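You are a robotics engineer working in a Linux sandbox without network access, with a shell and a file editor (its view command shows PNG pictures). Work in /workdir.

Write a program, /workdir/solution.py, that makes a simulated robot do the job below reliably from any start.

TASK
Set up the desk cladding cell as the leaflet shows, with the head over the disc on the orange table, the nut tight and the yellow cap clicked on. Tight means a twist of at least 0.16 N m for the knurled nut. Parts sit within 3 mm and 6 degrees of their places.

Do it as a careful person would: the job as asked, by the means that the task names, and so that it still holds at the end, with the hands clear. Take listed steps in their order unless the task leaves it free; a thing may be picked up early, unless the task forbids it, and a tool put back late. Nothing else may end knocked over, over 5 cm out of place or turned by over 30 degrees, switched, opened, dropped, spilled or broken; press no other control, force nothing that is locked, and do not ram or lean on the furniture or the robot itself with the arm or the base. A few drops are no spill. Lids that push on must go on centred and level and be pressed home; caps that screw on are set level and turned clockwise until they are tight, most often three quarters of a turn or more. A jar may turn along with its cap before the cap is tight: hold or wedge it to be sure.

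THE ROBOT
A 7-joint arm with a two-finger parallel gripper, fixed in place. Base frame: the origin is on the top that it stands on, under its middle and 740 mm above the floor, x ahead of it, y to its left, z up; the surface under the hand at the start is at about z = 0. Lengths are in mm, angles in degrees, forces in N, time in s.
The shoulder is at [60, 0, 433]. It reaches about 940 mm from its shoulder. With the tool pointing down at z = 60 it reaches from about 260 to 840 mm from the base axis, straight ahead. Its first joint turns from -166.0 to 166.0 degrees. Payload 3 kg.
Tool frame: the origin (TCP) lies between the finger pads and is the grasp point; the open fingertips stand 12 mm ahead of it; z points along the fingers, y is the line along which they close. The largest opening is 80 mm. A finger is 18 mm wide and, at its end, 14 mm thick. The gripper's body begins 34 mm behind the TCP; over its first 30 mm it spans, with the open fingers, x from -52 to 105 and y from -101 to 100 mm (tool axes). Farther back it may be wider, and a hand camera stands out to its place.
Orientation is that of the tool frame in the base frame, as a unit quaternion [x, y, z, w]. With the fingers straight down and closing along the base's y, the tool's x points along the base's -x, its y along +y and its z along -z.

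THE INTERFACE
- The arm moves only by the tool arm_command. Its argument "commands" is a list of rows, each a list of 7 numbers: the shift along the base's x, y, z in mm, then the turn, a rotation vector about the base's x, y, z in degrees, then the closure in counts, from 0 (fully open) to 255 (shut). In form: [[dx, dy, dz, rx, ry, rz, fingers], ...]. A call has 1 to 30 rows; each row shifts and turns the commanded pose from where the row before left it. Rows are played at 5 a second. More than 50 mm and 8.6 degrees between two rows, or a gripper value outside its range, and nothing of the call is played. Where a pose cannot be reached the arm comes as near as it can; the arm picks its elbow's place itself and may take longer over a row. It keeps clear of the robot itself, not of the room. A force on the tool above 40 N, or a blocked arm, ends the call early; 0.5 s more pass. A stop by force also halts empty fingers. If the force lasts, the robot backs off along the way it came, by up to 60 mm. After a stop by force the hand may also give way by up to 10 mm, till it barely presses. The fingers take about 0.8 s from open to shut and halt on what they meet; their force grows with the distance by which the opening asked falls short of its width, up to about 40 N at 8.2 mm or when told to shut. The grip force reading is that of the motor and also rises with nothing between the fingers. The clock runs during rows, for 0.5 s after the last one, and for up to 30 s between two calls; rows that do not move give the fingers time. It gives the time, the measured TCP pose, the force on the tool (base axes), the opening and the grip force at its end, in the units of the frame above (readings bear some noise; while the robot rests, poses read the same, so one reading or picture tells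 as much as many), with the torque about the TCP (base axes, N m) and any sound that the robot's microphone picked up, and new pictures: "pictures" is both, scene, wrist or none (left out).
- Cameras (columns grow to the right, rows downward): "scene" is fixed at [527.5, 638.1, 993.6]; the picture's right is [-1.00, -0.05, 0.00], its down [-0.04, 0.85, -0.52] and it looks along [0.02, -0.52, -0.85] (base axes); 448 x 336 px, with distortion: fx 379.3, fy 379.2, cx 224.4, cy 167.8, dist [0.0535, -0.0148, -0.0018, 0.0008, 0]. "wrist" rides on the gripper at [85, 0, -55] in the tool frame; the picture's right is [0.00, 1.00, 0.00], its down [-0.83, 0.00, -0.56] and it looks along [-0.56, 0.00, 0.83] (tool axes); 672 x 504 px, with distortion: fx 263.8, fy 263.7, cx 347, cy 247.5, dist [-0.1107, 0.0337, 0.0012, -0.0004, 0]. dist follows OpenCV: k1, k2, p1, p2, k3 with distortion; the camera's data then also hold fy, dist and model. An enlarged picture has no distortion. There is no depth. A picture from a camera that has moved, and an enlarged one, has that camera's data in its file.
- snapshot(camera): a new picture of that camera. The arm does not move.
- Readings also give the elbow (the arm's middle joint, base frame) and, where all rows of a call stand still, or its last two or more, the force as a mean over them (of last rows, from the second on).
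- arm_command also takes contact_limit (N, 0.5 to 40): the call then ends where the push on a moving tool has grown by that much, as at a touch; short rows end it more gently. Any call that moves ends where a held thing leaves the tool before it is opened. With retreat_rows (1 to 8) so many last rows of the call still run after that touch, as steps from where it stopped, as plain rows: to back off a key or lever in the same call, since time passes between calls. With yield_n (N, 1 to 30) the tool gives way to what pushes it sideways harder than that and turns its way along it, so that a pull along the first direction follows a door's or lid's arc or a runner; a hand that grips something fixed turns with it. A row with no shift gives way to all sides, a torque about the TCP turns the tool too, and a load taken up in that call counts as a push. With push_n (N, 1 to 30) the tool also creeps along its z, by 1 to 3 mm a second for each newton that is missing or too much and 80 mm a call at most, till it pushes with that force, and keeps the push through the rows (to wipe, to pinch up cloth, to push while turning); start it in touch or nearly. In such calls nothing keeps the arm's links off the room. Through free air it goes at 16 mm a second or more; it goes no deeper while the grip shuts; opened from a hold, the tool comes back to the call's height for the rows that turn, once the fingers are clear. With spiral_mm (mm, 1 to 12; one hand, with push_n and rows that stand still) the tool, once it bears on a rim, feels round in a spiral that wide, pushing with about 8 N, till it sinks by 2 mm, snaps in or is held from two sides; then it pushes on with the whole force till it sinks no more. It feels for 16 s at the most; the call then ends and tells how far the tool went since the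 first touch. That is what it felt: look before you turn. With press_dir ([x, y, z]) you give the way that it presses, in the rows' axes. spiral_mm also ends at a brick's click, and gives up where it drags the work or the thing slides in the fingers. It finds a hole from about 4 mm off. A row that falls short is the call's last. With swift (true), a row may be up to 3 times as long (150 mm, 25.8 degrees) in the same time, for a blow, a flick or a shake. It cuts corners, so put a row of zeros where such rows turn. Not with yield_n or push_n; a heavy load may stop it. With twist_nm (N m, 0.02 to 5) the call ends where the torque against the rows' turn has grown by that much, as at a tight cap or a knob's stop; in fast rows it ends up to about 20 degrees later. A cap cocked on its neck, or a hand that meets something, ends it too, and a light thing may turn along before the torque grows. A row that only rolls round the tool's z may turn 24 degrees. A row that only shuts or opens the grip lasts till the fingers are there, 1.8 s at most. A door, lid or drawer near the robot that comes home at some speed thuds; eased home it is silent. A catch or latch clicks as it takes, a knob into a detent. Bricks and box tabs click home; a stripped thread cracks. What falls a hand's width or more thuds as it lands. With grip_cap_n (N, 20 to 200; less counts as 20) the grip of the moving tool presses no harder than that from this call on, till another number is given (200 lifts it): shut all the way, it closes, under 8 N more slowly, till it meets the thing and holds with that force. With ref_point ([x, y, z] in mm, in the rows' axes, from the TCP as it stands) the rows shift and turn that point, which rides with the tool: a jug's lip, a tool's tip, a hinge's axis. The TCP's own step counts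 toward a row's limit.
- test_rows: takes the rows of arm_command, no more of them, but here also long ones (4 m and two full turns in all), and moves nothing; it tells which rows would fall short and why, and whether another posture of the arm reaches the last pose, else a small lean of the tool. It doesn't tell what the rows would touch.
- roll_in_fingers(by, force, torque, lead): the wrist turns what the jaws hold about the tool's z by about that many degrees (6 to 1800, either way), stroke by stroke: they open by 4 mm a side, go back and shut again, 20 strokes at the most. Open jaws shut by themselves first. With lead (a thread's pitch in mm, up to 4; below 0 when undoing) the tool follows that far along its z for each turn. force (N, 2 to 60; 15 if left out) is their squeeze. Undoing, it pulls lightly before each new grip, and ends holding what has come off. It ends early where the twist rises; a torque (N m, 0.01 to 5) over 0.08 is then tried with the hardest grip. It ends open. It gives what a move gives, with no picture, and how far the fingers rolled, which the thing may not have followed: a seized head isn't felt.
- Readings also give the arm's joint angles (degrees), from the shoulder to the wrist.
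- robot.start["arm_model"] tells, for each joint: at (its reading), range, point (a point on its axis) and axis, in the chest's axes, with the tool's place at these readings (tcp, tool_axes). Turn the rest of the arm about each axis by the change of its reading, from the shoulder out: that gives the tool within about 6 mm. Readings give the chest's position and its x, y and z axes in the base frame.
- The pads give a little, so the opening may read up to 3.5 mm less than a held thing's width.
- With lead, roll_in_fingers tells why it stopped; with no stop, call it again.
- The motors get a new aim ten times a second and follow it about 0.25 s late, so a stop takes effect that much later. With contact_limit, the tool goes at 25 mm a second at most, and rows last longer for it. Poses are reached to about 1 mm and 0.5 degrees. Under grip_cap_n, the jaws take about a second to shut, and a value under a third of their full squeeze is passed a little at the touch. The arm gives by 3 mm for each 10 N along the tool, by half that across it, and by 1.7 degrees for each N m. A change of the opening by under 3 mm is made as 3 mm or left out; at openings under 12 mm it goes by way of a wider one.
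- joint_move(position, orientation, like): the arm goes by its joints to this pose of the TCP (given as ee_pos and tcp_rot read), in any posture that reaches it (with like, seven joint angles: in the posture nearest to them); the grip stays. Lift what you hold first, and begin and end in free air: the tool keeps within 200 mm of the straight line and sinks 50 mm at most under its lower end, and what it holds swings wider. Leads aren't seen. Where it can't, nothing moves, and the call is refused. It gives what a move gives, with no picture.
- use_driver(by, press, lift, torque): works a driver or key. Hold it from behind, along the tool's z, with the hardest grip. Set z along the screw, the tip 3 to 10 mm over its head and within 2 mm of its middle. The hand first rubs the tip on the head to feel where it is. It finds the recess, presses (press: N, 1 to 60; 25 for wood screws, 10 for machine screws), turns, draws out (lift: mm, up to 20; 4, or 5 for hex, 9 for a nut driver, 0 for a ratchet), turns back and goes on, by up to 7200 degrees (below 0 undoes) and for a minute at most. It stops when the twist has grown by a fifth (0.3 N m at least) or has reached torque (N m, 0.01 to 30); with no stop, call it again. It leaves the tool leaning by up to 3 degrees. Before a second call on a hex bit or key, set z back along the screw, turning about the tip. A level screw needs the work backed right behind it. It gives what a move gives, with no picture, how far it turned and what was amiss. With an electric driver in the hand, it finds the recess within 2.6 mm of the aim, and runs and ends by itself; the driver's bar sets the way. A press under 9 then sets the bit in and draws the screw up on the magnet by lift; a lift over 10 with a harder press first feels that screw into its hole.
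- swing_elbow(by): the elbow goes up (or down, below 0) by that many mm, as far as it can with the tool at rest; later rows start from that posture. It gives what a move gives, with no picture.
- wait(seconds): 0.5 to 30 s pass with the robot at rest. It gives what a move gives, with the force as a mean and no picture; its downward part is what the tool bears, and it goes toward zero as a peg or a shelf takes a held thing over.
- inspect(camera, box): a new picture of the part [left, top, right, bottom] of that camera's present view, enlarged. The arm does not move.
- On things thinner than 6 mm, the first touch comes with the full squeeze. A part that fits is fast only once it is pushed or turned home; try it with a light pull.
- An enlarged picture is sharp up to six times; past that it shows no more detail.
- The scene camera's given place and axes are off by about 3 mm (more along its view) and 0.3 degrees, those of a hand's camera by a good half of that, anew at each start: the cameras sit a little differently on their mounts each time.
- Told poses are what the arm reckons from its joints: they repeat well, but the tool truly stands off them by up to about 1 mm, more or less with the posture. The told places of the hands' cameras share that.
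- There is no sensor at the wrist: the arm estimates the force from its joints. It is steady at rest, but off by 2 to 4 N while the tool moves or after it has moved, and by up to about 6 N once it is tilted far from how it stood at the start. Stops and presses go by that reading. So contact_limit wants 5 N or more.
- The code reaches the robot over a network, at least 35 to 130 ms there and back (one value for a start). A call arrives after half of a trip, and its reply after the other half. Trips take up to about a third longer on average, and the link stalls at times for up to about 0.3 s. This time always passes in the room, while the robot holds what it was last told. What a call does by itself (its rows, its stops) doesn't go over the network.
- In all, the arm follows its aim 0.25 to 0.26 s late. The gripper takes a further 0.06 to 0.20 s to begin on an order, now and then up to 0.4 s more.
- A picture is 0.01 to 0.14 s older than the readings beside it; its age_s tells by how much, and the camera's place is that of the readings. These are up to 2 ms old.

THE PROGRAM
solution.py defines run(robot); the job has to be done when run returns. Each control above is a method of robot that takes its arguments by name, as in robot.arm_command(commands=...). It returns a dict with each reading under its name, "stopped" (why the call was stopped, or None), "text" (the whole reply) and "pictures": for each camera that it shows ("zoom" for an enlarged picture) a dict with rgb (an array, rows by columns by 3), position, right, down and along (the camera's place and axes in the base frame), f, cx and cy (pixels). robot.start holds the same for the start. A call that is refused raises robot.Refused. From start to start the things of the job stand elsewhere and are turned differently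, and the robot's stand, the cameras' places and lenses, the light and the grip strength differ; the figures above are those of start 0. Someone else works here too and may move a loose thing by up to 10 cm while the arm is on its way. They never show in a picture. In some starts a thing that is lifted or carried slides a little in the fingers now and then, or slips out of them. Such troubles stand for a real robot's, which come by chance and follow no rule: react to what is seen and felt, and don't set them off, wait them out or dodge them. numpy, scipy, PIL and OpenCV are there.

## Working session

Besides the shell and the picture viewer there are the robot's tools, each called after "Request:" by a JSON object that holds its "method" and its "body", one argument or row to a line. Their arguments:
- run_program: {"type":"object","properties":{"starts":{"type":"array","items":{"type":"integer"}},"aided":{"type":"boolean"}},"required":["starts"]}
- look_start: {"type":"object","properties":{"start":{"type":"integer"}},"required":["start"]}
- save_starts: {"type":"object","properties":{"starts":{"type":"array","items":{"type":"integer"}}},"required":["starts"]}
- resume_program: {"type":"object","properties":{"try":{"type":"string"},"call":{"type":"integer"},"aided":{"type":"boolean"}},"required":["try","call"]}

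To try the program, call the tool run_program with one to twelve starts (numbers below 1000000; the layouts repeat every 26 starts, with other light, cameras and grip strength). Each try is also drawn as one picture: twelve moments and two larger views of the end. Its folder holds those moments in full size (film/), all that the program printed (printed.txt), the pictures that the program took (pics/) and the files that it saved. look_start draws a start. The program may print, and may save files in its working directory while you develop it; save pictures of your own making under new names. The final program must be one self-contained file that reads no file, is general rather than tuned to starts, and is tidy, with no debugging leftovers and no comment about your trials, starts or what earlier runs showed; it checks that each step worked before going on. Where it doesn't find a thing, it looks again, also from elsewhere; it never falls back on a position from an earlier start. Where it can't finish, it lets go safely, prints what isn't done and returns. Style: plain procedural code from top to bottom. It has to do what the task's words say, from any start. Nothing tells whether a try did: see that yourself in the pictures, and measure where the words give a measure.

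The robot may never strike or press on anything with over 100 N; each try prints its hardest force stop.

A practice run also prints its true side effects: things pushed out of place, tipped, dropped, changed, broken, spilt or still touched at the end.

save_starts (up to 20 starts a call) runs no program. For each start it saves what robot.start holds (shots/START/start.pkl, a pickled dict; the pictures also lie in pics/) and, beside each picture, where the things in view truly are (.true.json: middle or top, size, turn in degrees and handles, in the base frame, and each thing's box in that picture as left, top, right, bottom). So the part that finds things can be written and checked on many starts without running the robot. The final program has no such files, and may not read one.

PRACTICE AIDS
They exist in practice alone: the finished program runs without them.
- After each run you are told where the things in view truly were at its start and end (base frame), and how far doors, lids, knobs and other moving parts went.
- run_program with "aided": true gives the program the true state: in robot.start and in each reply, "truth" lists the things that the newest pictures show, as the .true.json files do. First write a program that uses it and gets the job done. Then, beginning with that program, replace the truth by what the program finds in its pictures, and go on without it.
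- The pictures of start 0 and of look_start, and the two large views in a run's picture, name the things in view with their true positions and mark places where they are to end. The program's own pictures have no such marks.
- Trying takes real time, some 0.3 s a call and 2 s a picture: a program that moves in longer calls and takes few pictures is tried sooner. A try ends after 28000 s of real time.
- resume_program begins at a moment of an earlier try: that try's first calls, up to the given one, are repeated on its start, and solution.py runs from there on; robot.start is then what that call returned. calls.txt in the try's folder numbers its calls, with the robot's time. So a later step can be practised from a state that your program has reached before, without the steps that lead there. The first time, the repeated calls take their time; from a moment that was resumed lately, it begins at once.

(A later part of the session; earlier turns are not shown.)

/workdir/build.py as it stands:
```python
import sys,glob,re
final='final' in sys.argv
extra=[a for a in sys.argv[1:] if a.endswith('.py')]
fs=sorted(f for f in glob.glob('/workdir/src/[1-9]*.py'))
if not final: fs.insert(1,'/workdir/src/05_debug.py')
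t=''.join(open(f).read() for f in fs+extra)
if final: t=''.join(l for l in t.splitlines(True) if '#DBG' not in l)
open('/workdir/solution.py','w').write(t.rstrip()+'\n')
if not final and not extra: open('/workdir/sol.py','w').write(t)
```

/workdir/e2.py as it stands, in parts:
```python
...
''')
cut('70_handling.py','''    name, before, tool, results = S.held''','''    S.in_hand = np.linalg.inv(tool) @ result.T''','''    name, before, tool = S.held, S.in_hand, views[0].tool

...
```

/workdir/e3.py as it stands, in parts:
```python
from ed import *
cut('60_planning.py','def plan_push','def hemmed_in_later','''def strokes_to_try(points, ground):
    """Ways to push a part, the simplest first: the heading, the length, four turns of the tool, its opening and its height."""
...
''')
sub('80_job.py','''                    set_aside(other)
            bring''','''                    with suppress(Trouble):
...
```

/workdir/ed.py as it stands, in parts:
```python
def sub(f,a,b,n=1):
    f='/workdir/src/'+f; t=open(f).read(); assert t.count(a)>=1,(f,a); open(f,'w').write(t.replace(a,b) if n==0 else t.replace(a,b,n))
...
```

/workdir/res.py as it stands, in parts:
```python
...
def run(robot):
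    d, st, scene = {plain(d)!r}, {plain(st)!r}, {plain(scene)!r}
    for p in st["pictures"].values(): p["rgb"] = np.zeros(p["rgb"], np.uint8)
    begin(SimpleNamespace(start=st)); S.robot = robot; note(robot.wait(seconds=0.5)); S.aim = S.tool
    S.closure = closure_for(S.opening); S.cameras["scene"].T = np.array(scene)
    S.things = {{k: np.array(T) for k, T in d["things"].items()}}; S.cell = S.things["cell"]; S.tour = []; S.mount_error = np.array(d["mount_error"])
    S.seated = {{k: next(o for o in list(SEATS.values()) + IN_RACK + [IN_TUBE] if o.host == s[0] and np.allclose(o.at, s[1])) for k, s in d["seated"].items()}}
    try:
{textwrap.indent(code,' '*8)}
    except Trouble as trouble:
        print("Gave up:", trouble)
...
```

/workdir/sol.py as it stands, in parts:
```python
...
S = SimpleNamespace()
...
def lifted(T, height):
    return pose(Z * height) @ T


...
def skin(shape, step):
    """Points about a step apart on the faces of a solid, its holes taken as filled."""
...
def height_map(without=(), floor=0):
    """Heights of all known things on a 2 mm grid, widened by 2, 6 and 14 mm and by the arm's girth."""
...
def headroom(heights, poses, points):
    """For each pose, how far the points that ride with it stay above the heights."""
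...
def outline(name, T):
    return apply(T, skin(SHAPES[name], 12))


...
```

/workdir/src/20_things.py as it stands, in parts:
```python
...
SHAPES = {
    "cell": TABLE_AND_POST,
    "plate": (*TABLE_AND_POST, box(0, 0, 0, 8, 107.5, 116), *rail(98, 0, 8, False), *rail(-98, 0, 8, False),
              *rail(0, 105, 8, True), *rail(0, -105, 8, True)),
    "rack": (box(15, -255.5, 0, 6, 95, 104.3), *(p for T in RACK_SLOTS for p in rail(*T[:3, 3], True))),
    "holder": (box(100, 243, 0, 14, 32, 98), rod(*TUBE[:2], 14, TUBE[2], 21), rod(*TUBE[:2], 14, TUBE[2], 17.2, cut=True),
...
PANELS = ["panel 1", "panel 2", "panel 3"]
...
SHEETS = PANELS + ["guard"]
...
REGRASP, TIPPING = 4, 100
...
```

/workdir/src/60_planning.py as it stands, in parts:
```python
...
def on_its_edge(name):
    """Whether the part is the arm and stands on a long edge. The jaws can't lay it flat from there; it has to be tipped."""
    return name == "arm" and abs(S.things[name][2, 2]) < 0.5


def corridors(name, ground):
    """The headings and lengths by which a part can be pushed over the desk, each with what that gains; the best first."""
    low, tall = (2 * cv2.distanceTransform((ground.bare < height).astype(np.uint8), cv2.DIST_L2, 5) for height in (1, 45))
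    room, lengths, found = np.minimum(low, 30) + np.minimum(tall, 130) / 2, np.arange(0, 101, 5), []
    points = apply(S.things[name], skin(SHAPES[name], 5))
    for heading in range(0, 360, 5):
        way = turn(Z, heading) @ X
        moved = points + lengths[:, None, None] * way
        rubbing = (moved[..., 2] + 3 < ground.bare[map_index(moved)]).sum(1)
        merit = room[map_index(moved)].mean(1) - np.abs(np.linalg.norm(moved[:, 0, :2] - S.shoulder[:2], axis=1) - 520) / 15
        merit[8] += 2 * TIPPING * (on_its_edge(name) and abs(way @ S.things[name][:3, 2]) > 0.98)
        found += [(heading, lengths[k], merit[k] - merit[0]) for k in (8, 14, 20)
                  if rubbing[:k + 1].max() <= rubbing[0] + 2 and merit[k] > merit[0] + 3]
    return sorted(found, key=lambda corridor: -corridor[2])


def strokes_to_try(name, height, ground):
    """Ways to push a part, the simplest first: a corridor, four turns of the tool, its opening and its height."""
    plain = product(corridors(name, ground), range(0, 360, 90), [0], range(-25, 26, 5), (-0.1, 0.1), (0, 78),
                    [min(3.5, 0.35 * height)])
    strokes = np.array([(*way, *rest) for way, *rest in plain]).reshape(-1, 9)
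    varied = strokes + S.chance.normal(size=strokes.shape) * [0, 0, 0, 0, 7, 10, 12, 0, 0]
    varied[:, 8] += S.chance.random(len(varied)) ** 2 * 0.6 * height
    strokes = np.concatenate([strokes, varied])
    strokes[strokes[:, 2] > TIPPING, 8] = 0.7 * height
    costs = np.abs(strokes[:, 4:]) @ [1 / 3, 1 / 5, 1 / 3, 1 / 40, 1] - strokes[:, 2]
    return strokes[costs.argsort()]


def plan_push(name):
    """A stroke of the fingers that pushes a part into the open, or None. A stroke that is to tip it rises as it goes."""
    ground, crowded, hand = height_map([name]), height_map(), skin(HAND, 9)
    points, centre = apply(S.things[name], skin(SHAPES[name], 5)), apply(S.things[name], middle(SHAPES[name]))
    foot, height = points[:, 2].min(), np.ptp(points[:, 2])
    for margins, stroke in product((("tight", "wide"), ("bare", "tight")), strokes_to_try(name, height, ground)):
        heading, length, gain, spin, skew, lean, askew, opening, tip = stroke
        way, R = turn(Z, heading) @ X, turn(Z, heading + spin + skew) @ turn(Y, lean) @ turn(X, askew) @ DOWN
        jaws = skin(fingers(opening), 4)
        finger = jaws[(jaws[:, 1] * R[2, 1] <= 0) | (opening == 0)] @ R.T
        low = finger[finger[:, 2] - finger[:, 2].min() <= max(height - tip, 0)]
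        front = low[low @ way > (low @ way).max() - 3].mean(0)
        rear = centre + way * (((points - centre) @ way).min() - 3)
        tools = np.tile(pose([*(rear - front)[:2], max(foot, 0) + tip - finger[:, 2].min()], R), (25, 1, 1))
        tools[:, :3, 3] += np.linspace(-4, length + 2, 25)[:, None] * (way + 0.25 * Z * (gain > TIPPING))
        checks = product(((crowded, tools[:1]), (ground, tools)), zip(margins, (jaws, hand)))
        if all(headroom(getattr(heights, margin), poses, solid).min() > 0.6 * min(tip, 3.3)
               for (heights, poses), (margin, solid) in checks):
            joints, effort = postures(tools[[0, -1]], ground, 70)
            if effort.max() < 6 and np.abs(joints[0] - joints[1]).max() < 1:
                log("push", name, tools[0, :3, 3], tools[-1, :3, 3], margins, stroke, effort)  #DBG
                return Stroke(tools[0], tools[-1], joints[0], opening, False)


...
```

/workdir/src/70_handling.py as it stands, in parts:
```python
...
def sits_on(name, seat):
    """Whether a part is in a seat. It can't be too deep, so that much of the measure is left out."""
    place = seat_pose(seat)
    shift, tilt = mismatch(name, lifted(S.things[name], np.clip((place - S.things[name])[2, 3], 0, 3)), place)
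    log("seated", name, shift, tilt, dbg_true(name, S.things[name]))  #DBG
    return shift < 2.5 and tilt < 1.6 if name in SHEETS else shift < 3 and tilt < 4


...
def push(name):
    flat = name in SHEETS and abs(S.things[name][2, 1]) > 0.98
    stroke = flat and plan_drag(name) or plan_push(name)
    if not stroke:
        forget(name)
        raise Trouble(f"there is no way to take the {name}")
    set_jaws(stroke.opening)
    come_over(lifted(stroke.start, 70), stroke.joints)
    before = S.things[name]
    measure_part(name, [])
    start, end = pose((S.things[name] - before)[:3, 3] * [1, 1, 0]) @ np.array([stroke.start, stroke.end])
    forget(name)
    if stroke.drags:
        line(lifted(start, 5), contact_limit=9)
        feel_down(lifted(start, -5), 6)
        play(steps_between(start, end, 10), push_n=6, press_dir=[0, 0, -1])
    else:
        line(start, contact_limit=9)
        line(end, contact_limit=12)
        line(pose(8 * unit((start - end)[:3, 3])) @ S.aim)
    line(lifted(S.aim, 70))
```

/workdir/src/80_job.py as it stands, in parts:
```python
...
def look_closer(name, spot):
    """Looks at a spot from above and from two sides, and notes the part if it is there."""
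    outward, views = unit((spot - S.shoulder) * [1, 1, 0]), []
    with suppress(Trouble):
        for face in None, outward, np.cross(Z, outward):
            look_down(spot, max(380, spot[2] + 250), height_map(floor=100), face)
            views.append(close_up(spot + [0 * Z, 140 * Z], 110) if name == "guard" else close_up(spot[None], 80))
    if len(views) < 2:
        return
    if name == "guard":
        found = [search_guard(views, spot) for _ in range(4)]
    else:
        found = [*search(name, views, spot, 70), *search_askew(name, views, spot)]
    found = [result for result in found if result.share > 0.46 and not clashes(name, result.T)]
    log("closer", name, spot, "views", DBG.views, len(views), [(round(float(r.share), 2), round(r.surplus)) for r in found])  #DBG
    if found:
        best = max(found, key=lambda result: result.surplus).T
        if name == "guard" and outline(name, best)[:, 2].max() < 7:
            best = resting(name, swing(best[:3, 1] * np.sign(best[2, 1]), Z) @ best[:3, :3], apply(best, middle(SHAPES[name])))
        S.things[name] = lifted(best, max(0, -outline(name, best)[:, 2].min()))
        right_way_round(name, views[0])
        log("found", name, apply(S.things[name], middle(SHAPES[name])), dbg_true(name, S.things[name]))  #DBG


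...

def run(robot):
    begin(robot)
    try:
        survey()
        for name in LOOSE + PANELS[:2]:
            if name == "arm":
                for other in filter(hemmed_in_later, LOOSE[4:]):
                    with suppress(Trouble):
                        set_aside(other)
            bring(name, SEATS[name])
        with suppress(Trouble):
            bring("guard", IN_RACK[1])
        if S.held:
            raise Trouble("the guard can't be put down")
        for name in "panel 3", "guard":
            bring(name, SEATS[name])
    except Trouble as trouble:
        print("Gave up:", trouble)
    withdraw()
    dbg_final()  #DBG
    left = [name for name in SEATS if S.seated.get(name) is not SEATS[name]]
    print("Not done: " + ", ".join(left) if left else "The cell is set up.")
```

```bash
cd /workdir && python3 lg.py '038_start118' 'plan|TROUBLE|grip|found|drag|push|seated|FINAL' | cut -c1-250; python3 res.py 036_start112 116 '
S.held=None; S.things.pop("arm",None)
look_closer("arm", np.array([660,220,20.]))
bring("arm", SEATS["arm"])
'
```

```text
== 038_start118
1071 found guard [571.99 -77.83 1.88] TRUE-EST [0. -0.2 0.1] tilt 90/90.0
1071 drag guard [569.81 -74.06 18.23] [-25.88 -96.59 0.] lean 20.0 [0.06 0.03]
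1119 found guard [547.05 -171.96 1.88] TRUE-EST [-0. -1. 0.1] tilt 90/90.0
1119 plan guard to rack stopover cost 24.78 2.43 2.63 grip [50. -13.08 26.] leans [40 50] askew [0 0] drop 0.0
1153 grip guard 52 51.2 [-0.8 -1.1 0.2]
1188 seated guard 6.61 5.38 TRUE-EST [-1.1 0. 1.5] tilt 90/90.0
1188 TROUBLE the guard does not sit right
1194 plan guard to rack stopover cost 15.12 3.55 1.71 grip [-60. 0. 34.] leans [50 40] askew [-5 0] drop 0.0
1216 grip guard 4 3.7 [-0.5 -0.6 1.4]
1218 refused 3 [-62. 12. 1. 148. -9. 70. -11.] [-54. 30. -1. 134. -8. 57. -184.] it found no way there; nothing moved
1250 seated guard 2.09 0.41 TRUE-EST [-0.3 -0.6 1.1] tilt 0/0.4
1250 plan guard to plate final cost 3.54 0.56 2.18 grip [20. 0. 34.] leans [0 0] askew [0 0] drop 0.0
1274 grip guard 4 3.7 [0.8 -0.5 -1.7]
1341 seated guard 2.01 1.64 TRUE-EST [-0.3 -0.5 -1.3] tilt 0/1.6
1341 TROUBLE the guard does not sit right
1348 plan guard to plate final cost 6.21 1.49 1.19 grip [30. 0. 48.] leans [2 0] askew [2 0] drop 0.0
1379 grip guard 4 3.7 [0.4 -3.7 0.4]
1421 seated guard 2.06 1.66 TRUE-EST [-0.2 -0.5 -1.2] tilt 0/1.7
1421 TROUBLE the guard does not sit right
1428 plan guard to plate final cost 6.76 2.66 2.5 grip [40. 0. 34.] leans [2 0] askew [2 0] drop 0.0
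1461 grip guard 4 3.9 [1.1 -2.1 -0.1]
1504 seated guard 1.94 1.39 TRUE-EST [0.1 -0.4 -0.9] tilt 0/1.4
1515 FINAL disc [-0.1 -0.2 0.3] tilt 0; block [0.3 -0.5 0.3] tilt 0; collar [0.2 -0.8 0.3] tilt 1; arm [0.5 -1. -0.7] tilt 1; nut [0.1 -0.7 0.8] tilt 0; nozzle [0.9 -1.2 -1.7] tilt 1; body [-0.1 -1.1 
['314 738.6 s joint_move', '315 738.7 s inspect']
```

Request:
{"method": "resume_program", "body": {
  "try": "036_start112",
  "call": 315,
  "aided": true
}}

```text
start 112: the program crashed; ended at 793 s after 15 calls; force stops 1, the hardest at 40 N; side effects: none; picture: runs/039_start112/film.png
truly, at the start (base frame, mm): workpiece disc middle [655.0, 485.0, 9.0], turned 45.0 degrees; small die block middle [644.0, 303.0, 12.0], turned 6.0 degrees; height collar middle [422.0, 330.0, 11.0], turned 133.0 degrees; head arm middle [737.0, 245.0, 11.0], turned -42.0 degrees; powder nozzle middle [672.0, 46.0, 43.0], turned -137.0 degrees; head body middle [824.0, 154.0, 24.0], turned 68.0 degrees; lens barrel middle [411.0, 222.0, 22.0], turned -129.0 degrees; green screen panel middle [348.0, -112.0, 69.0], turned -45.0 degrees; green screen panel middle [308.0, -151.0, 69.0], turned -45.0 degrees; green screen panel middle [388.0, -72.0, 69.0], turned -45.0 degrees; gold spatter guard middle [427.0, -32.0, 32.0], turned -45.0 degrees; knurled nut middle [628.0, 9.0, 8.0], turned 49.0 degrees; yellow dust cap middle [483.0, 301.0, 8.0], turned 97.0 degrees
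truly, at the end (base frame, mm): workpiece disc middle [549.0, 141.0, 47.0], turned 45.0 degrees; small die block middle [492.0, 85.0, 50.0], turned 45.0 degrees; height collar middle [606.0, 86.0, 111.0], turned 111.0 degrees; head arm middle [658.0, 240.0, 22.0], turned 18.0 degrees; powder nozzle middle [829.0, 250.0, 59.0], turned 150.0 degrees; head body middle [824.0, 154.0, 24.0], turned 68.0 degrees; lens barrel middle [411.0, 222.0, 22.0], turned -129.0 degrees; green screen panel middle [348.0, -112.0, 69.0], turned -45.0 degrees; green screen panel middle [308.0, -151.0, 69.0], turned -45.0 degrees; green screen panel middle [388.0, -72.0, 69.0], turned -45.0 degrees; gold spatter guard middle [427.0, -32.0, 32.0], turned -45.0 degrees; yellow dust cap middle [483.0, 301.0, 8.0], turned 97.0 degrees; leaflet middle [969.0, 106.0, 133.0], turned -142.0 degrees
"solution.py", line 1989, in run
    bring("arm", SEATS["arm"])
    ~~~~~^^^^^^^^^^^^^^^^^^^^^
  File "solution.py", line 1918, in bring
    look_again(name)
    ~~~~~~~~~~^^^^^^
  File "solution.py", line 1873, in look_again
    find_parts(list(repeat_tour()), apply(S.things["cell"], DESK_MIDDLE), DESK_SPREAD, S.tour)
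    ~~~~~~~~~~^^^^^^^^^^^^^^^^^^^^^^^^^^^^^^^^^^^^^^^^^^^^^^^^^^^^^^^^^^^^^^^^^^^^^^^^^^^^^^^^
  File "solution.py", line 1823, in find_parts
    guesses = [] if name in S.things else search(name, views, spot, spread)
                                          ~~~~~~^^^^^^^^^^^^^^^^^^^^^^^^^^^
  File "solution.py", line 1077, in search
    guesses = (T for _, T in likely_poses(name, resting(name, turn(rest, 1)), masked, spot, spread)
                             ~~~~~~~~~~~~^^^^^^^^^^^^^^^^^^^^^^^^^^^^^^^^^^^^^^^^^^^^^^^^^^^^^^^^^^
  File "solution.py", line 1021, in likely_poses
    spectrum = fft2(edge_map(views, places))
    return fn(*args, **kwargs)
    return fftn(x, s, axes, norm, overwrite_x, workers, plan=plan)
    return _execute_nD('fftn', _pocketfft.fftn, x, s=s, axes=axes, norm=norm,
                       overwrite_x=overwrite_x, workers=workers, plan=plan)
    return pocketfft_func(x, s=s, axes=axes, norm=norm,
                          overwrite_x=overwrite_x, workers=workers, plan=plan)
    shape, axes = _init_nd_shape_and_axes(tmp, s, axes)
                  ~~~~~~~~~~~~~~~~~~~~~~~^^^^^^^^^^^^^^
    raise ValueError("axes exceeds dimensionality of input")
ValueError: axes exceeds dimensionality of input
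```

```bash
cd /workdir && python3 lg.py '039_start112' 'plan|TROUBLE|grip|found|drag|push|seated|FINAL|truth' | cut -c1-250; cat > tmp/e1.py <<'EOF'
from ed import *
sub('70_handling.py','return shift < 2.5 and tilt < 1.6 if name in SHEETS else shift < 3 and tilt < 4','return shift < (2.5 if name in SHEETS else 3) and tilt < (1.6 if name in PANELS else 4)')
EOF
PYTHONPATH=. python3 tmp/e1.py
```

```text
== 039_start112
749 found arm [666.79 226.19 25.97] TRUE-EST [-0.8 -0.2 -4.] tilt 90/89.3
749 push arm [687.87 189.67 45.93] [664.87 229.51 57.43] ('tight' 'wide') [120. 40. 209.19 270. 0. 0. 0.1 0. 31.27] [0. 0.]
790 truth head arm [654.0 246.0 24.0] yaw 121.0 tilt 107
790 truth head arm [656.0 242.0 23.0] yaw 121.0 tilt 96
792 truth head arm [658.0 240.0 22.0] yaw 18.0 tilt 90
```

```bash
cd /workdir && cat > tmp/e1.py <<'EOF'
from ed import *
sub('60_planning.py','merit[8] += 2 * TIPPING * (on_its_edge(name) and abs(way @ S.things[name][:3, 2]) > 0.98)','merit[14] += 2 * TIPPING * (on_its_edge(name) and abs(way @ S.things[name][:3, 2]) > 0.997)')
sub('60_planning.py','8] = 0.7 * height','8] = 0.65 * height')
sub('60_planning.py','0.25 * Z * (gain','0.2 * Z * (gain')
sub('80_job.py','''        S.things[name] = lifted(best, max(0, -outline(name, best)[:, 2].min()))
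''','''        afloat = headroom(height_map().wide, best[None], skin(SHAPES[name], 4))[0]
        S.things[name] = lifted(best, -min(outline(name, best)[:, 2].min(), max(afloat, 0)))
''')
t=open('/workdir/res.py').read().replace('S.tour = [];','S.tour = TOUR;').replace("def run(robot):\n","def run(robot):\n    TOUR = []\n")
t=t.replace('''    try:
{textwrap''','''    globals()["repeat_tour"] = tour_of_desk
    try:
{textwrap''')
open('/workdir/res.py','w').write(t)
EOF
PYTHONPATH=. python3 tmp/e1.py && python3 res.py 036_start112 116 '
S.held=None; S.things.pop("arm",None)
look_closer("arm", np.array([660,220,20.]))
bring("arm", SEATS["arm"])
'
```

```text
['314 738.6 s joint_move', '315 738.7 s inspect']
```

Request:
{"method": "resume_program", "body": {
  "try": "036_start112",
  "call": 315,
  "aided": true
}}

```text
start 112: the program ran to its end; ended at 882 s after 71 calls; force stops 0; side effects: none; picture: runs/040_start112/film.png
truly, at the start (base frame, mm): workpiece disc middle [655.0, 485.0, 9.0], turned 45.0 degrees; small die block middle [644.0, 303.0, 12.0], turned 6.0 degrees; height collar middle [422.0, 330.0, 11.0], turned 133.0 degrees; head arm middle [737.0, 245.0, 11.0], turned -42.0 degrees; powder nozzle middle [672.0, 46.0, 43.0], turned -137.0 degrees; head body middle [824.0, 154.0, 24.0], turned 68.0 degrees; lens barrel middle [411.0, 222.0, 22.0], turned -129.0 degrees; green screen panel middle [348.0, -112.0, 69.0], turned -45.0 degrees; green screen panel middle [308.0, -151.0, 69.0], turned -45.0 degrees; green screen panel middle [388.0, -72.0, 69.0], turned -45.0 degrees; gold spatter guard middle [427.0, -32.0, 32.0], turned -45.0 degrees; knurled nut middle [628.0, 9.0, 8.0], turned 49.0 degrees; yellow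 dust cap middle [483.0, 301.0, 8.0], turned 97.0 degrees
truly, at the end (base frame, mm): workpiece disc middle [549.0, 141.0, 47.0], turned 45.0 degrees; small die block middle [492.0, 85.0, 50.0], turned 45.0 degrees; height collar middle [606.0, 86.0, 111.0], turned 111.0 degrees; head arm middle [577.0, 113.0, 132.0], turned 45.0 degrees; powder nozzle middle [829.0, 250.0, 59.0], turned 150.0 degrees; head body middle [824.0, 154.0, 24.0], turned 68.0 degrees; lens barrel middle [411.0, 222.0, 22.0], turned -129.0 degrees; green screen panel middle [348.0, -112.0, 69.0], turned -45.0 degrees; green screen panel middle [308.0, -151.0, 69.0], turned -45.0 degrees; green screen panel middle [388.0, -72.0, 69.0], turned -45.0 degrees; gold spatter guard middle [427.0, -32.0, 32.0], turned -45.0 degrees; knurled nut middle [595.0, -39.0, 8.0], turned 54.0 degrees; yellow dust cap middle [483.0, 301.0, 8.0], turned 97.0 degrees
```

```bash
cd /workdir && python3 lg.py '040_start112' 'plan|TROUBLE|grip|found|drag|push|seated|FINAL|truth' | cut -c1-250
```

```text
== 040_start112
747 found arm [667.25 226.1 24.57] TRUE-EST [-1.3 -0.1 -2.6] tilt 90/89.4
747 push arm [688.36 195.95 42.6] [644.77 258.21 57.8] ('tight' 'wide') [125. 70. 213.09 90. 0. 0. 0.1 0. 29.49] [0.34 0.19]
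793 truth head arm [635.0 269.0 11.0] yaw 124.0 tilt 180
812 plan arm to cell final cost 0.01 0.01 0.0 grip [0. 10. 13.] leans [0 0] askew [0 0] drop 0.0
823 TROUBLE the arm lies a little differently
825 plan arm to cell final cost 0.12 0.12 0.0 grip [0. 10. 13.] leans [0 0] askew [0 0] drop 0.0
835 TROUBLE the arm lies a little differently
837 plan arm to cell final cost 0.38 0.01 0.0 grip [0. 10. 16.] leans [0 0] askew [0 0] drop 0.0
844 TROUBLE the arm lies a little differently
847 plan arm to cell final cost 0.49 0.23 0.26 grip [0. 10. 13.] leans [10 10] askew [0 0] drop 0.0
856 grip arm 44.0 44.1 [1.3 0.4 0.4]
857 truth head arm [634.0 269.0 50.0] yaw 124.0 tilt 180
858 truth head arm [634.0 270.0 96.0] yaw 124.0 tilt 180
860 truth head arm [575.0 115.0 220.0] yaw 45.0 tilt 180
863 truth head arm [576.0 114.0 181.0] yaw 45.0 tilt 180
866 truth head arm [576.0 114.0 178.0] yaw 45.0 tilt 180
867 truth head arm [577.0 113.0 174.0] yaw 45.0 tilt 180
868 truth head arm [577.0 113.0 172.0] yaw 45.0 tilt 180
874 truth head arm [577.0 114.0 133.0] yaw 45.0 tilt 180
876 truth head arm [577.0 113.0 132.0] yaw 45.0 tilt 178
878 seated arm 0.47 1.63 TRUE-EST [-2.4 1. 0.6] tilt 178/1.6
882 FINAL disc [-1.6 0.8 0.6] tilt 0; block [-2.1 1.4 0.6] tilt 0; collar [-1.3 2.3 0.6] tilt 0; arm [-1.9 1.1 -0.4] tilt 178; nut [-12.4 -122.6 -142.9] tilt 0; nozzle [278.4 109.8 -53.4] tilt 0; body
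```

```bash
cd /workdir && ls -lt tmp/drops*; cat $(ls -t tmp/drops*.py | head -1); ls runs | grep -E '^03[01]'; python3 lg.py '031_*' 'TROUBLE|FINAL|found guard|RESULT' | cut -c1-160 | head -50
```

```text
-rw-r--r-- 1 agent agent 1168 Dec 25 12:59 tmp/drops4.py
-rw-r--r-- 1 agent agent 1305 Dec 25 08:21 tmp/drops3.py
-rw-r--r-- 1 agent agent 1835 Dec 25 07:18 tmp/drops2.py
-rw-r--r-- 1 agent agent 1942 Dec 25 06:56 tmp/drops.py


def run(robot):
    begin(robot)
    rng = np.random.default_rng(int(abs(robot.start["ee_pos"][1]) * 10))
    try:
        survey()
        for name in PANELS[:2]:
            bring(name, SEATS[name])
        second = rng.random() < 0.4
        if second:
            bring("guard", IN_RACK[1]); bring("panel 3", SEATS["panel 3"])
        take(plan("guard", SEATS["guard"] if second else IN_RACK[1]))
        cell = S.things["cell"]
        goal = cell[:3, :3] @ ([rng.uniform(-120, 0), rng.uniform(-10, 10), rng.uniform(20, 100)] if second else [rng.uniform(-20, 20), rng.uniform(-70, -10), rng.uniform(0, 30)])
        with suppress(Trouble):
            line(lifted(S.aim, goal[2]), about(S.aim[:3, 3] + goal, [0, 0, 0, *rng.normal(0, 4, 3)]) @ pose(goal) @ S.aim, contact_limit=8)
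        log("DROP", second, goal)
        set_jaws(30); play([np.zeros(6)] * 3); set_jaws(0); back_off()
        if not second:
            with suppress(Trouble):
                bring("guard", IN_RACK[1])
        for name in "panel 3", "guard":
            bring(name, SEATS[name])
    except Trouble as trouble:
        print("Gave up:", trouble)
    withdraw()
    dbg_final()
030_start34
031_start0
031_start1
031_start2
031_start20
031_start4
031_start6
== 031_start0
329 found guard [293.6 -122.91 23.21] TRUE-EST [-0.6 1.9 0.8] tilt 90/89.5
382 TROUBLE the guard does not sit right
400 TROUBLE the arm stopped 25 mm short: the force on the tool passed its limit at 40 N (the readings are from after the stop)
413 TROUBLE the arm stopped 35 mm short: the force on the tool passed its limit at 40 N (the readings are from after the stop)
427 TROUBLE the guard is not where it was
447 found guard [273. -258.8 107.25] TRUE-EST [-0. 0.8 -16.3] tilt 90/89.7
507 TROUBLE the guard does not sit right
571 FINAL disc [91.8 89.6 -37.8] tilt 0; block [365.3 296.3 -37.8] tilt 0; collar [134.1 -122.9 -99.8] tilt 0; arm [159.5 241.9 -121.8] tilt 0; nut [44. 233.2 -
== 031_start1
315 found guard [284.4 -3.95 24.19] TRUE-EST [-0.4 1. -0.2] tilt 90/89.3
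363 TROUBLE the guard does not sit right
426 FINAL disc [-181.7 237.9 -37.9] tilt 0; block [-121.7 195.9 -37.9] tilt 0; collar [-96.7 446.9 -99.9] tilt 0; arm [-68.7 171.9 -121.9] tilt 0; nut [-28.8 18
== 031_start2
214 found guard [54.24 -328.74 24.32] TRUE-EST [0.8 -0.3 -6.3] tilt 68/86.3
258 found guard [57.27 -329.35 23.85] TRUE-EST [-2.3 0.3 -5.9] tilt 68/85.8
304 found guard [55.2 -426.21 16.95] TRUE-EST [-0.2 -0.8 0.1] tilt 69/67.5
335 found guard [53.26 -505.51 3.14] TRUE-EST [-0.3 -0.5 -1.1] tilt 90/87.3
335 TROUBLE there is no way to take the guard
352 found guard [53.23 -505.9 3.45] TRUE-EST [-0.2 -0.1 -1.5] tilt 90/87.3
403 TROUBLE the guard does not sit right
564 FINAL disc [114.3 121.9 -38.1] tilt 0; block [366.3 1. -38.1] tilt 0; collar [405.2 -21.1 -100.1] tilt 0; arm [404.3 197.9 -122.1] tilt 0; nut [360.2 117. -
== 031_start20
210 found guard [-0.02 -279.35 18.15] TRUE-EST [0. 0.3 -0.1] tilt 68/69.4
263 found guard [-0.42 -375.12 17.01] TRUE-EST [0.4 0.1 -0.] tilt 69/68.0
297 found guard [-1.23 -451.98 6.04] TRUE-EST [-0.8 -0. -1.] tilt 90/87.4
347 TROUBLE the guard does not sit right
504 FINAL disc [102.7 198.4 -38.2] tilt 0; block [-10.3 -216.8 -38.2] tilt 0; collar [344.9 157.4 -100.2] tilt 0; arm [431.8 -65.6 -122.2] tilt 0; nut [277.9 86
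== 031_start4
283 TROUBLE the panel 3 has slid in the fingers
295 TROUBLE the panel 3 has slid in the fingers
328 TROUBLE the panel 3 does not go in
360 TROUBLE the panel 3 does not go in
392 TROUBLE the panel 3 does not go in
424 TROUBLE the panel 3 does not go in
455 TROUBLE the panel 3 does not go in
491 TROUBLE the panel 3 does not sit right
514 TROUBLE the panel 3 has slid in the fingers
526 TROUBLE the panel 3 has slid in the fingers
542 TROUBLE the panel 3 has slid in the fingers
556 TROUBLE the panel 3 has slid in the fingers
585 TROUBLE the panel 3 does not go in
613 TROUBLE the panel 3 does not go in
646 TROUBLE the panel 3 does not go in
683 TROUBLE the panel 3 does not go in
702 TROUBLE the panel 3 has slid in the fingers
740 TROUBLE the panel 3 does not go in
779 TROUBLE the panel 3 does not go in
814 TROUBLE the panel 3 does not go in
850 TROUBLE the panel 3 does not go in
```

```bash
cd /workdir && cat > tmp/e1.py <<'EOF'
from ed import *
sub('70_handling.py','abs(S.things[name][2, 1]) > 0.98','abs(S.things[name][2, 1]) > 0.88')
EOF
PYTHONPATH=. python3 tmp/e1.py && python3 build.py tmp/drops4.py
```

```text
(no output)
```

Request:
{"method": "run_program", "body": {
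  "starts": [4,6,2,7,11,13,16,21],
  "aided": true
}}

```text
start 4: the program ran to its end; ended at 831 s after 371 calls; force stops 0; side effects: none; picture: runs/041_start4/film.png
truly, at the start (base frame, mm): workpiece disc middle [305.0, 498.0, 9.0], turned 34.0 degrees; small die block middle [477.0, 367.0, 12.0], turned 119.0 degrees; height collar middle [125.0, 364.0, 11.0], turned 143.0 degrees; head arm middle [282.0, 659.0, 11.0], turned 4.0 degrees; powder nozzle middle [359.0, 629.0, 13.0], turned -149.0 degrees; head body middle [38.0, 522.0, 24.0], turned -136.0 degrees; lens barrel middle [192.0, 567.0, 22.0], turned 162.0 degrees; green screen panel middle [325.0, 67.0, 69.0], turned 0.0 degrees; green screen panel middle [325.0, 11.0, 69.0], turned 0.0 degrees; green screen panel middle [325.0, 123.0, 69.0], turned 0.0 degrees; gold spatter guard middle [325.0, 179.0, 32.0], turned 0.0 degrees; knurled nut middle [471.0, 550.0, 8.0], turned -153.0 degrees; yellow dust cap middle [137.0, 635.0, 8.0], turned 147.0 degrees
truly, at the end (base frame, mm): workpiece disc middle [305.0, 498.0, 9.0], turned 34.0 degrees; small die block middle [477.0, 367.0, 12.0], turned 119.0 degrees; height collar middle [125.0, 364.0, 11.0], turned 143.0 degrees; head arm middle [282.0, 659.0, 11.0], turned 4.0 degrees; powder nozzle middle [359.0, 629.0, 13.0], turned -149.0 degrees; head body middle [38.0, 522.0, 24.0], turned -136.0 degrees; lens barrel middle [192.0, 567.0, 22.0], turned 162.0 degrees; green screen panel middle [408.0, 351.0, 71.0], turned -90.0 degrees; green screen panel middle [311.0, 245.0, 71.0], turned 0.0 degrees; green screen panel middle [310.0, 455.0, 71.0], turned 0.0 degrees; gold spatter guard middle [196.0,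 19.0, 5.0], turned -66.0 degrees; knurled nut middle [471.0, 550.0, 8.0], turned -153.0 degrees; yellow dust cap middle [137.0, 635.0, 8.0], turned 147.0 degrees
Gave up: the guard could not be put in its place

start 6: the program ran to its end; ended at 749 s after 341 calls; force stops 0; side effects: none; picture: runs/041_start6/film.png
truly, at the start (base frame, mm): workpiece disc middle [670.0, 390.0, 9.0], turned -69.0 degrees; small die block middle [747.0, 307.0, 12.0], turned -121.0 degrees; height collar middle [330.0, 83.0, 11.0], turned -53.0 degrees; head arm middle [664.0, -21.0, 11.0], turned 144.0 degrees; powder nozzle middle [537.0, 261.0, 43.0], turned 109.0 degrees; head body middle [554.0, -137.0, 24.0], turned -102.0 degrees; lens barrel middle [620.0, 155.0, 22.0], turned 166.0 degrees; green screen panel middle [313.0, -147.0, 69.0], turned -45.0 degrees; green screen panel middle [273.0, -187.0, 69.0], turned -45.0 degrees; green screen panel middle [352.0, -107.0, 69.0], turned -45.0 degrees; gold spatter guard middle [392.0, -68.0, 32.0], turned -45.0 degrees; knurled nut middle [572.0, 194.0, 8.0], turned 10.0 degrees; yellow dust cap middle [713.0, 249.0, 8.0], turned -38.0 degrees
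truly, at the end (base frame, mm): workpiece disc middle [670.0, 390.0, 9.0], turned -69.0 degrees; small die block middle [747.0, 307.0, 12.0], turned -121.0 degrees; height collar middle [330.0, 83.0, 11.0], turned -53.0 degrees; head arm middle [664.0, -21.0, 11.0], turned 144.0 degrees; powder nozzle middle [537.0, 261.0, 43.0], turned 109.0 degrees; head body middle [554.0, -137.0, 24.0], turned -102.0 degrees; lens barrel middle [620.0, 155.0, 22.0], turned 166.0 degrees; green screen panel middle [572.0, -5.0, 71.0], turned -135.0 degrees; green screen panel middle [427.0, -10.0, 71.0], turned -45.0 degrees; green screen panel middle [577.0, 138.0, 71.0], turned -45.0 degrees; gold spatter guard middle [433.0, 134.0, 34.0], turned -135.0 degrees; knurled nut middle [572.0, 194.0, 8.0], turned 10.0 degrees; yellow dust cap middle [713.0, 249.0, 8.0], turned -38.0 degrees

start 2: the program ran to its end; ended at 1569 s after 607 calls; force stops 0; side effects: none; picture: runs/041_start2/film.png
truly, at the start (base frame, mm): workpiece disc middle [402.0, -166.0, 9.0], turned -6.0 degrees; small die block middle [574.0, -287.0, 12.0], turned 97.0 degrees; height collar middle [693.0, -389.0, 11.0], turned -151.0 degrees; head arm middle [692.0, -130.0, 11.0], turned 156.0 degrees; powder nozzle middle [498.0, -250.0, 43.0], turned 4.0 degrees; head body middle [565.0, -487.0, 24.0], turned -104.0 degrees; lens barrel middle [437.0, -319.0, 22.0], turned -7.0 degrees; green screen panel middle [-33.0, -325.0, 69.0], turned -90.0 degrees; green screen panel middle [-89.0, -325.0, 69.0], turned -90.0 degrees; green screen panel middle [23.0, -325.0, 69.0], turned -90.0 degrees; gold spatter guard middle [79.0, -325.0, 32.0], turned -90.0 degrees;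 knurled nut middle [648.0, -251.0, 8.0], turned 144.0 degrees; yellow dust cap middle [550.0, -158.0, 8.0], turned 143.0 degrees
truly, at the end (base frame, mm): 
Gave up: the guard could not be put in its place

start 7: the program ran to its end; ended at 490 s after 211 calls; force stops 0; side effects: none; picture: runs/041_start7/film.png
truly, at the start (base frame, mm): workpiece disc middle [395.0, 307.0, 9.0], turned -160.0 degrees; small die block middle [285.0, 51.0, 12.0], turned -67.0 degrees; height collar middle [271.0, 240.0, 11.0], turned 69.0 degrees; head arm middle [39.0, 431.0, 11.0], turned -105.0 degrees; powder nozzle middle [120.0, 273.0, 43.0], turned -131.0 degrees; head body middle [406.0, 138.0, 24.0], turned 43.0 degrees; lens barrel middle [370.0, 467.0, 22.0], turned 67.0 degrees; green screen panel middle [833.0, 325.0, 69.0], turned 90.0 degrees; green screen panel middle [889.0, 325.0, 69.0], turned 90.0 degrees; green screen panel middle [777.0, 325.0, 69.0], turned 90.0 degrees; gold spatter guard middle [721.0, 325.0, 32.0], turned 90.0 degrees; knurled nut middle [195.0, 307.0, 8.0], turned -24.0 degrees; yellow dust cap middle [144.0, 438.0, 8.0], turned 173.0 degrees
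truly, at the end (base frame, mm): workpiece disc middle [395.0, 307.0, 9.0], turned -160.0 degrees; small die block middle [285.0, 51.0, 12.0], turned -67.0 degrees; height collar middle [271.0, 240.0, 11.0], turned 69.0 degrees; head arm middle [39.0, 431.0, 11.0], turned -105.0 degrees; powder nozzle middle [120.0, 273.0, 43.0], turned -131.0 degrees; head body middle [406.0, 138.0, 24.0], turned 43.0 degrees; lens barrel middle [370.0, 467.0, 22.0], turned 67.0 degrees; green screen panel middle [550.0, 408.0, 71.0], turned 180.0 degrees; green screen panel middle [655.0, 309.0, 71.0], turned 90.0 degrees; green screen panel middle [445.0, 310.0, 71.0], turned 90.0 degrees; gold spatter guard middle [551.0, 212.0, 34.0], turned -180.0 degrees; knurled nut middle [195.0, 307.0, 8.0], turned -24.0 degrees; yellow dust cap middle [144.0, 438.0, 8.0], turned 173.0 degrees

start 11: the program ran to its end; ended at 456 s after 230 calls; force stops 0; side effects: none; picture: runs/041_start11/film.png
truly, at the start (base frame, mm): workpiece disc middle [750.0, 309.0, 9.0], turned -146.0 degrees; small die block middle [420.0, 329.0, 12.0], turned -114.0 degrees; height collar middle [553.0, -98.0, 11.0], turned 15.0 degrees; head arm middle [628.0, 151.0, 11.0], turned -28.0 degrees; powder nozzle middle [738.0, 51.0, 43.0], turned -19.0 degrees; head body middle [528.0, 92.0, 24.0], turned -33.0 degrees; lens barrel middle [778.0, 181.0, 22.0], turned -77.0 degrees; green screen panel middle [207.0, -253.0, 69.0], turned -45.0 degrees; green screen panel middle [167.0, -293.0, 69.0], turned -45.0 degrees; green screen panel middle [246.0, -213.0, 69.0], turned -45.0 degrees; gold spatter guard middle [286.0, -174.0, 32.0], turned -45.0 degrees; knurled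 nut middle [548.0, 174.0, 8.0], turned 14.0 degrees; yellow dust cap middle [432.0, 251.0, 8.0], turned -21.0 degrees
truly, at the end (base frame, mm): workpiece disc middle [750.0, 309.0, 9.0], turned -146.0 degrees; small die block middle [420.0, 329.0, 12.0], turned -114.0 degrees; height collar middle [553.0, -98.0, 11.0], turned 15.0 degrees; head arm middle [628.0, 151.0, 11.0], turned -28.0 degrees; powder nozzle middle [738.0, 51.0, 43.0], turned -19.0 degrees; head body middle [528.0, 92.0, 24.0], turned -33.0 degrees; lens barrel middle [778.0, 181.0, 22.0], turned -77.0 degrees; green screen panel middle [466.0, -111.0, 71.0], turned -135.0 degrees; green screen panel middle [321.0, -116.0, 71.0], turned -45.0 degrees; green screen panel middle [470.0, 33.0, 71.0], turned -45.0 degrees; gold spatter guard middle [327.0, 27.0, 34.0], turned 45.0 degrees; knurled nut middle [548.0, 174.0, 8.0], turned 14.0 degrees; yellow dust cap middle [432.0, 251.0, 8.0], turned -21.0 degrees

start 13: the program ran to its end; ended at 715 s after 331 calls; force stops 0; side effects: none; picture: runs/041_start13/film.png
truly, at the start (base frame, mm): workpiece disc middle [168.0, 755.0, 9.0], turned -117.0 degrees; small die block middle [458.0, 407.0, 12.0], turned -14.0 degrees; height collar middle [152.0, 492.0, 11.0], turned -75.0 degrees; head arm middle [325.0, 646.0, 11.0], turned 14.0 degrees; powder nozzle middle [470.0, 502.0, 43.0], turned -16.0 degrees; head body middle [245.0, 574.0, 24.0], turned 95.0 degrees; lens barrel middle [313.0, 503.0, 22.0], turned 74.0 degrees; green screen panel middle [325.0, 67.0, 69.0], turned 0.0 degrees; green screen panel middle [325.0, 11.0, 69.0], turned 0.0 degrees; green screen panel middle [325.0, 123.0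, 69.0], turned 0.0 degrees; gold spatter guard middle [325.0, 179.0, 32.0], turned 0.0 degrees; knurled nut middle [329.0, 779.0, 8.0], turned 178.0 degrees; yellow dust cap middle [403.0, 722.0, 8.0], turned 88.0 degrees
truly, at the end (base frame, mm):

start 16: the program ran to its end; ended at 932 s after 439 calls; force stops 0; side effects: none; picture: runs/041_start16/film.png
truly, at the start (base frame, mm): workpiece disc middle [460.0, 217.0, 9.0], turned 89.0 degrees; small die block middle [555.0, 186.0, 12.0], turned -58.0 degrees; height collar middle [809.0, 266.0, 11.0], turned -167.0 degrees; head arm middle [598.0, 342.0, 11.0], turned 105.0 degrees; powder nozzle middle [603.0, 104.0, 43.0], turned 85.0 degrees; head body middle [577.0, -129.0, 24.0], turned -32.0 degrees; lens barrel middle [667.0, 241.0, 22.0], turned -111.0 degrees; green screen panel middle [242.0, -218.0, 69.0], turned -45.0 degrees; green screen panel middle [202.0, -257.0, 69.0], turned -45.0 degrees; green screen panel middle [281.0, -178.0, 69.0], turned -45.0 degrees; gold spatter guard middle [321.0, -139.0, 32.0], turned -45.0 degrees; knurled nut middle [325.0, 126.0, 8.0], turned -154.0 degrees; yellow dust cap middle [831.0, 156.0, 8.0], turned -149.0 degrees
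truly, at the end (base frame, mm): workpiece disc middle [460.0, 217.0, 9.0], turned 89.0 degrees; small die block middle [555.0, 186.0, 12.0], turned -58.0 degrees; height collar middle [809.0, 266.0, 11.0], turned -167.0 degrees; head arm middle [598.0, 342.0, 11.0], turned 105.0 degrees; powder nozzle middle [603.0, 104.0, 43.0], turned 85.0 degrees; head body middle [577.0, -129.0, 24.0], turned -32.0 degrees; lens barrel middle [667.0, 241.0, 22.0], turned -111.0 degrees; green screen panel middle [501.0, -76.0, 71.0], turned -135.0 degrees; green screen panel middle [358.0, -82.0, 71.0], turned -45.0 degrees; green screen panel middle [506.0, 67.0, 71.0], turned 135.0 degrees; gold spatter guard middle [363.0, 62.0, 34.0], turned 45.0 degrees; knurled nut middle [325.0, 126.0, 8.0], turned -154.0 degrees; yellow dust cap middle [831.0, 156.0, 8.0], turned -149.0 degrees

start 21: the program ran to its end; ended at 444 s after 227 calls; force stops 0; side effects: none; picture: runs/041_start21/film.png
truly, at the start (base frame, mm): workpiece disc middle [445.0, -209.0, 9.0], turned -126.0 degrees; small die block middle [376.0, -105.0, 12.0], turned -71.0 degrees; height collar middle [605.0, -125.0, 11.0], turned -24.0 degrees; head arm middle [758.0, -375.0, 11.0], turned -51.0 degrees; powder nozzle middle [760.0, -216.0, 43.0], turned -21.0 degrees; head body middle [529.0, -154.0, 24.0], turned -112.0 degrees; lens barrel middle [502.0, -427.0, 22.0], turned 144.0 degrees; green screen panel middle [17.0, -275.0, 69.0], turned -90.0 degrees; green screen panel middle [-39.0, -275.0, 69.0], turned -90.0 degrees; green screen panel middle [73.0, -275.0, 69.0], turned -90.0 degrees; gold spatter guard middle [129.0, -275.0, 32.0], turned -90.0 degrees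; knurled nut middle [703.0, -205.0, 8.0], turned 2.0 degrees; yellow dust cap middle [660.0, -30.0, 8.0], turned 109.0 degrees; leaflet middle [577.0, -565.0, 133.0], turned 179.0 degrees
truly, at the end (base frame, mm): workpiece disc middle [445.0, -209.0, 9.0], turned -126.0 degrees; small die block middle [376.0, -105.0, 12.0], turned -71.0 degrees; height collar middle [605.0, -125.0, 11.0], turned -24.0 degrees; head arm middle [758.0, -375.0, 11.0], turned -51.0 degrees; powder nozzle middle [760.0, -216.0, 43.0], turned -21.0 degrees; head body middle [529.0, -154.0, 24.0], turned -112.0 degrees; lens barrel middle [502.0, -427.0, 22.0], turned 144.0 degrees; green screen panel middle [300.0, -358.0, 71.0], turned 180.0 degrees; green screen panel middle [195.0, -261.0, 71.0], turned -90.0 degrees; green screen panel middle [405.0, -260.0, 71.0], turned -90.0 degrees; gold spatter guard middle [301.0, -162.0, 34.0], turned 0.0 degrees; knurled nut middle [703.0, -205.0, 8.0], turned 2.0 degrees; yellow dust cap middle [660.0, -30.0, 8.0], turned 109.0 degrees
```

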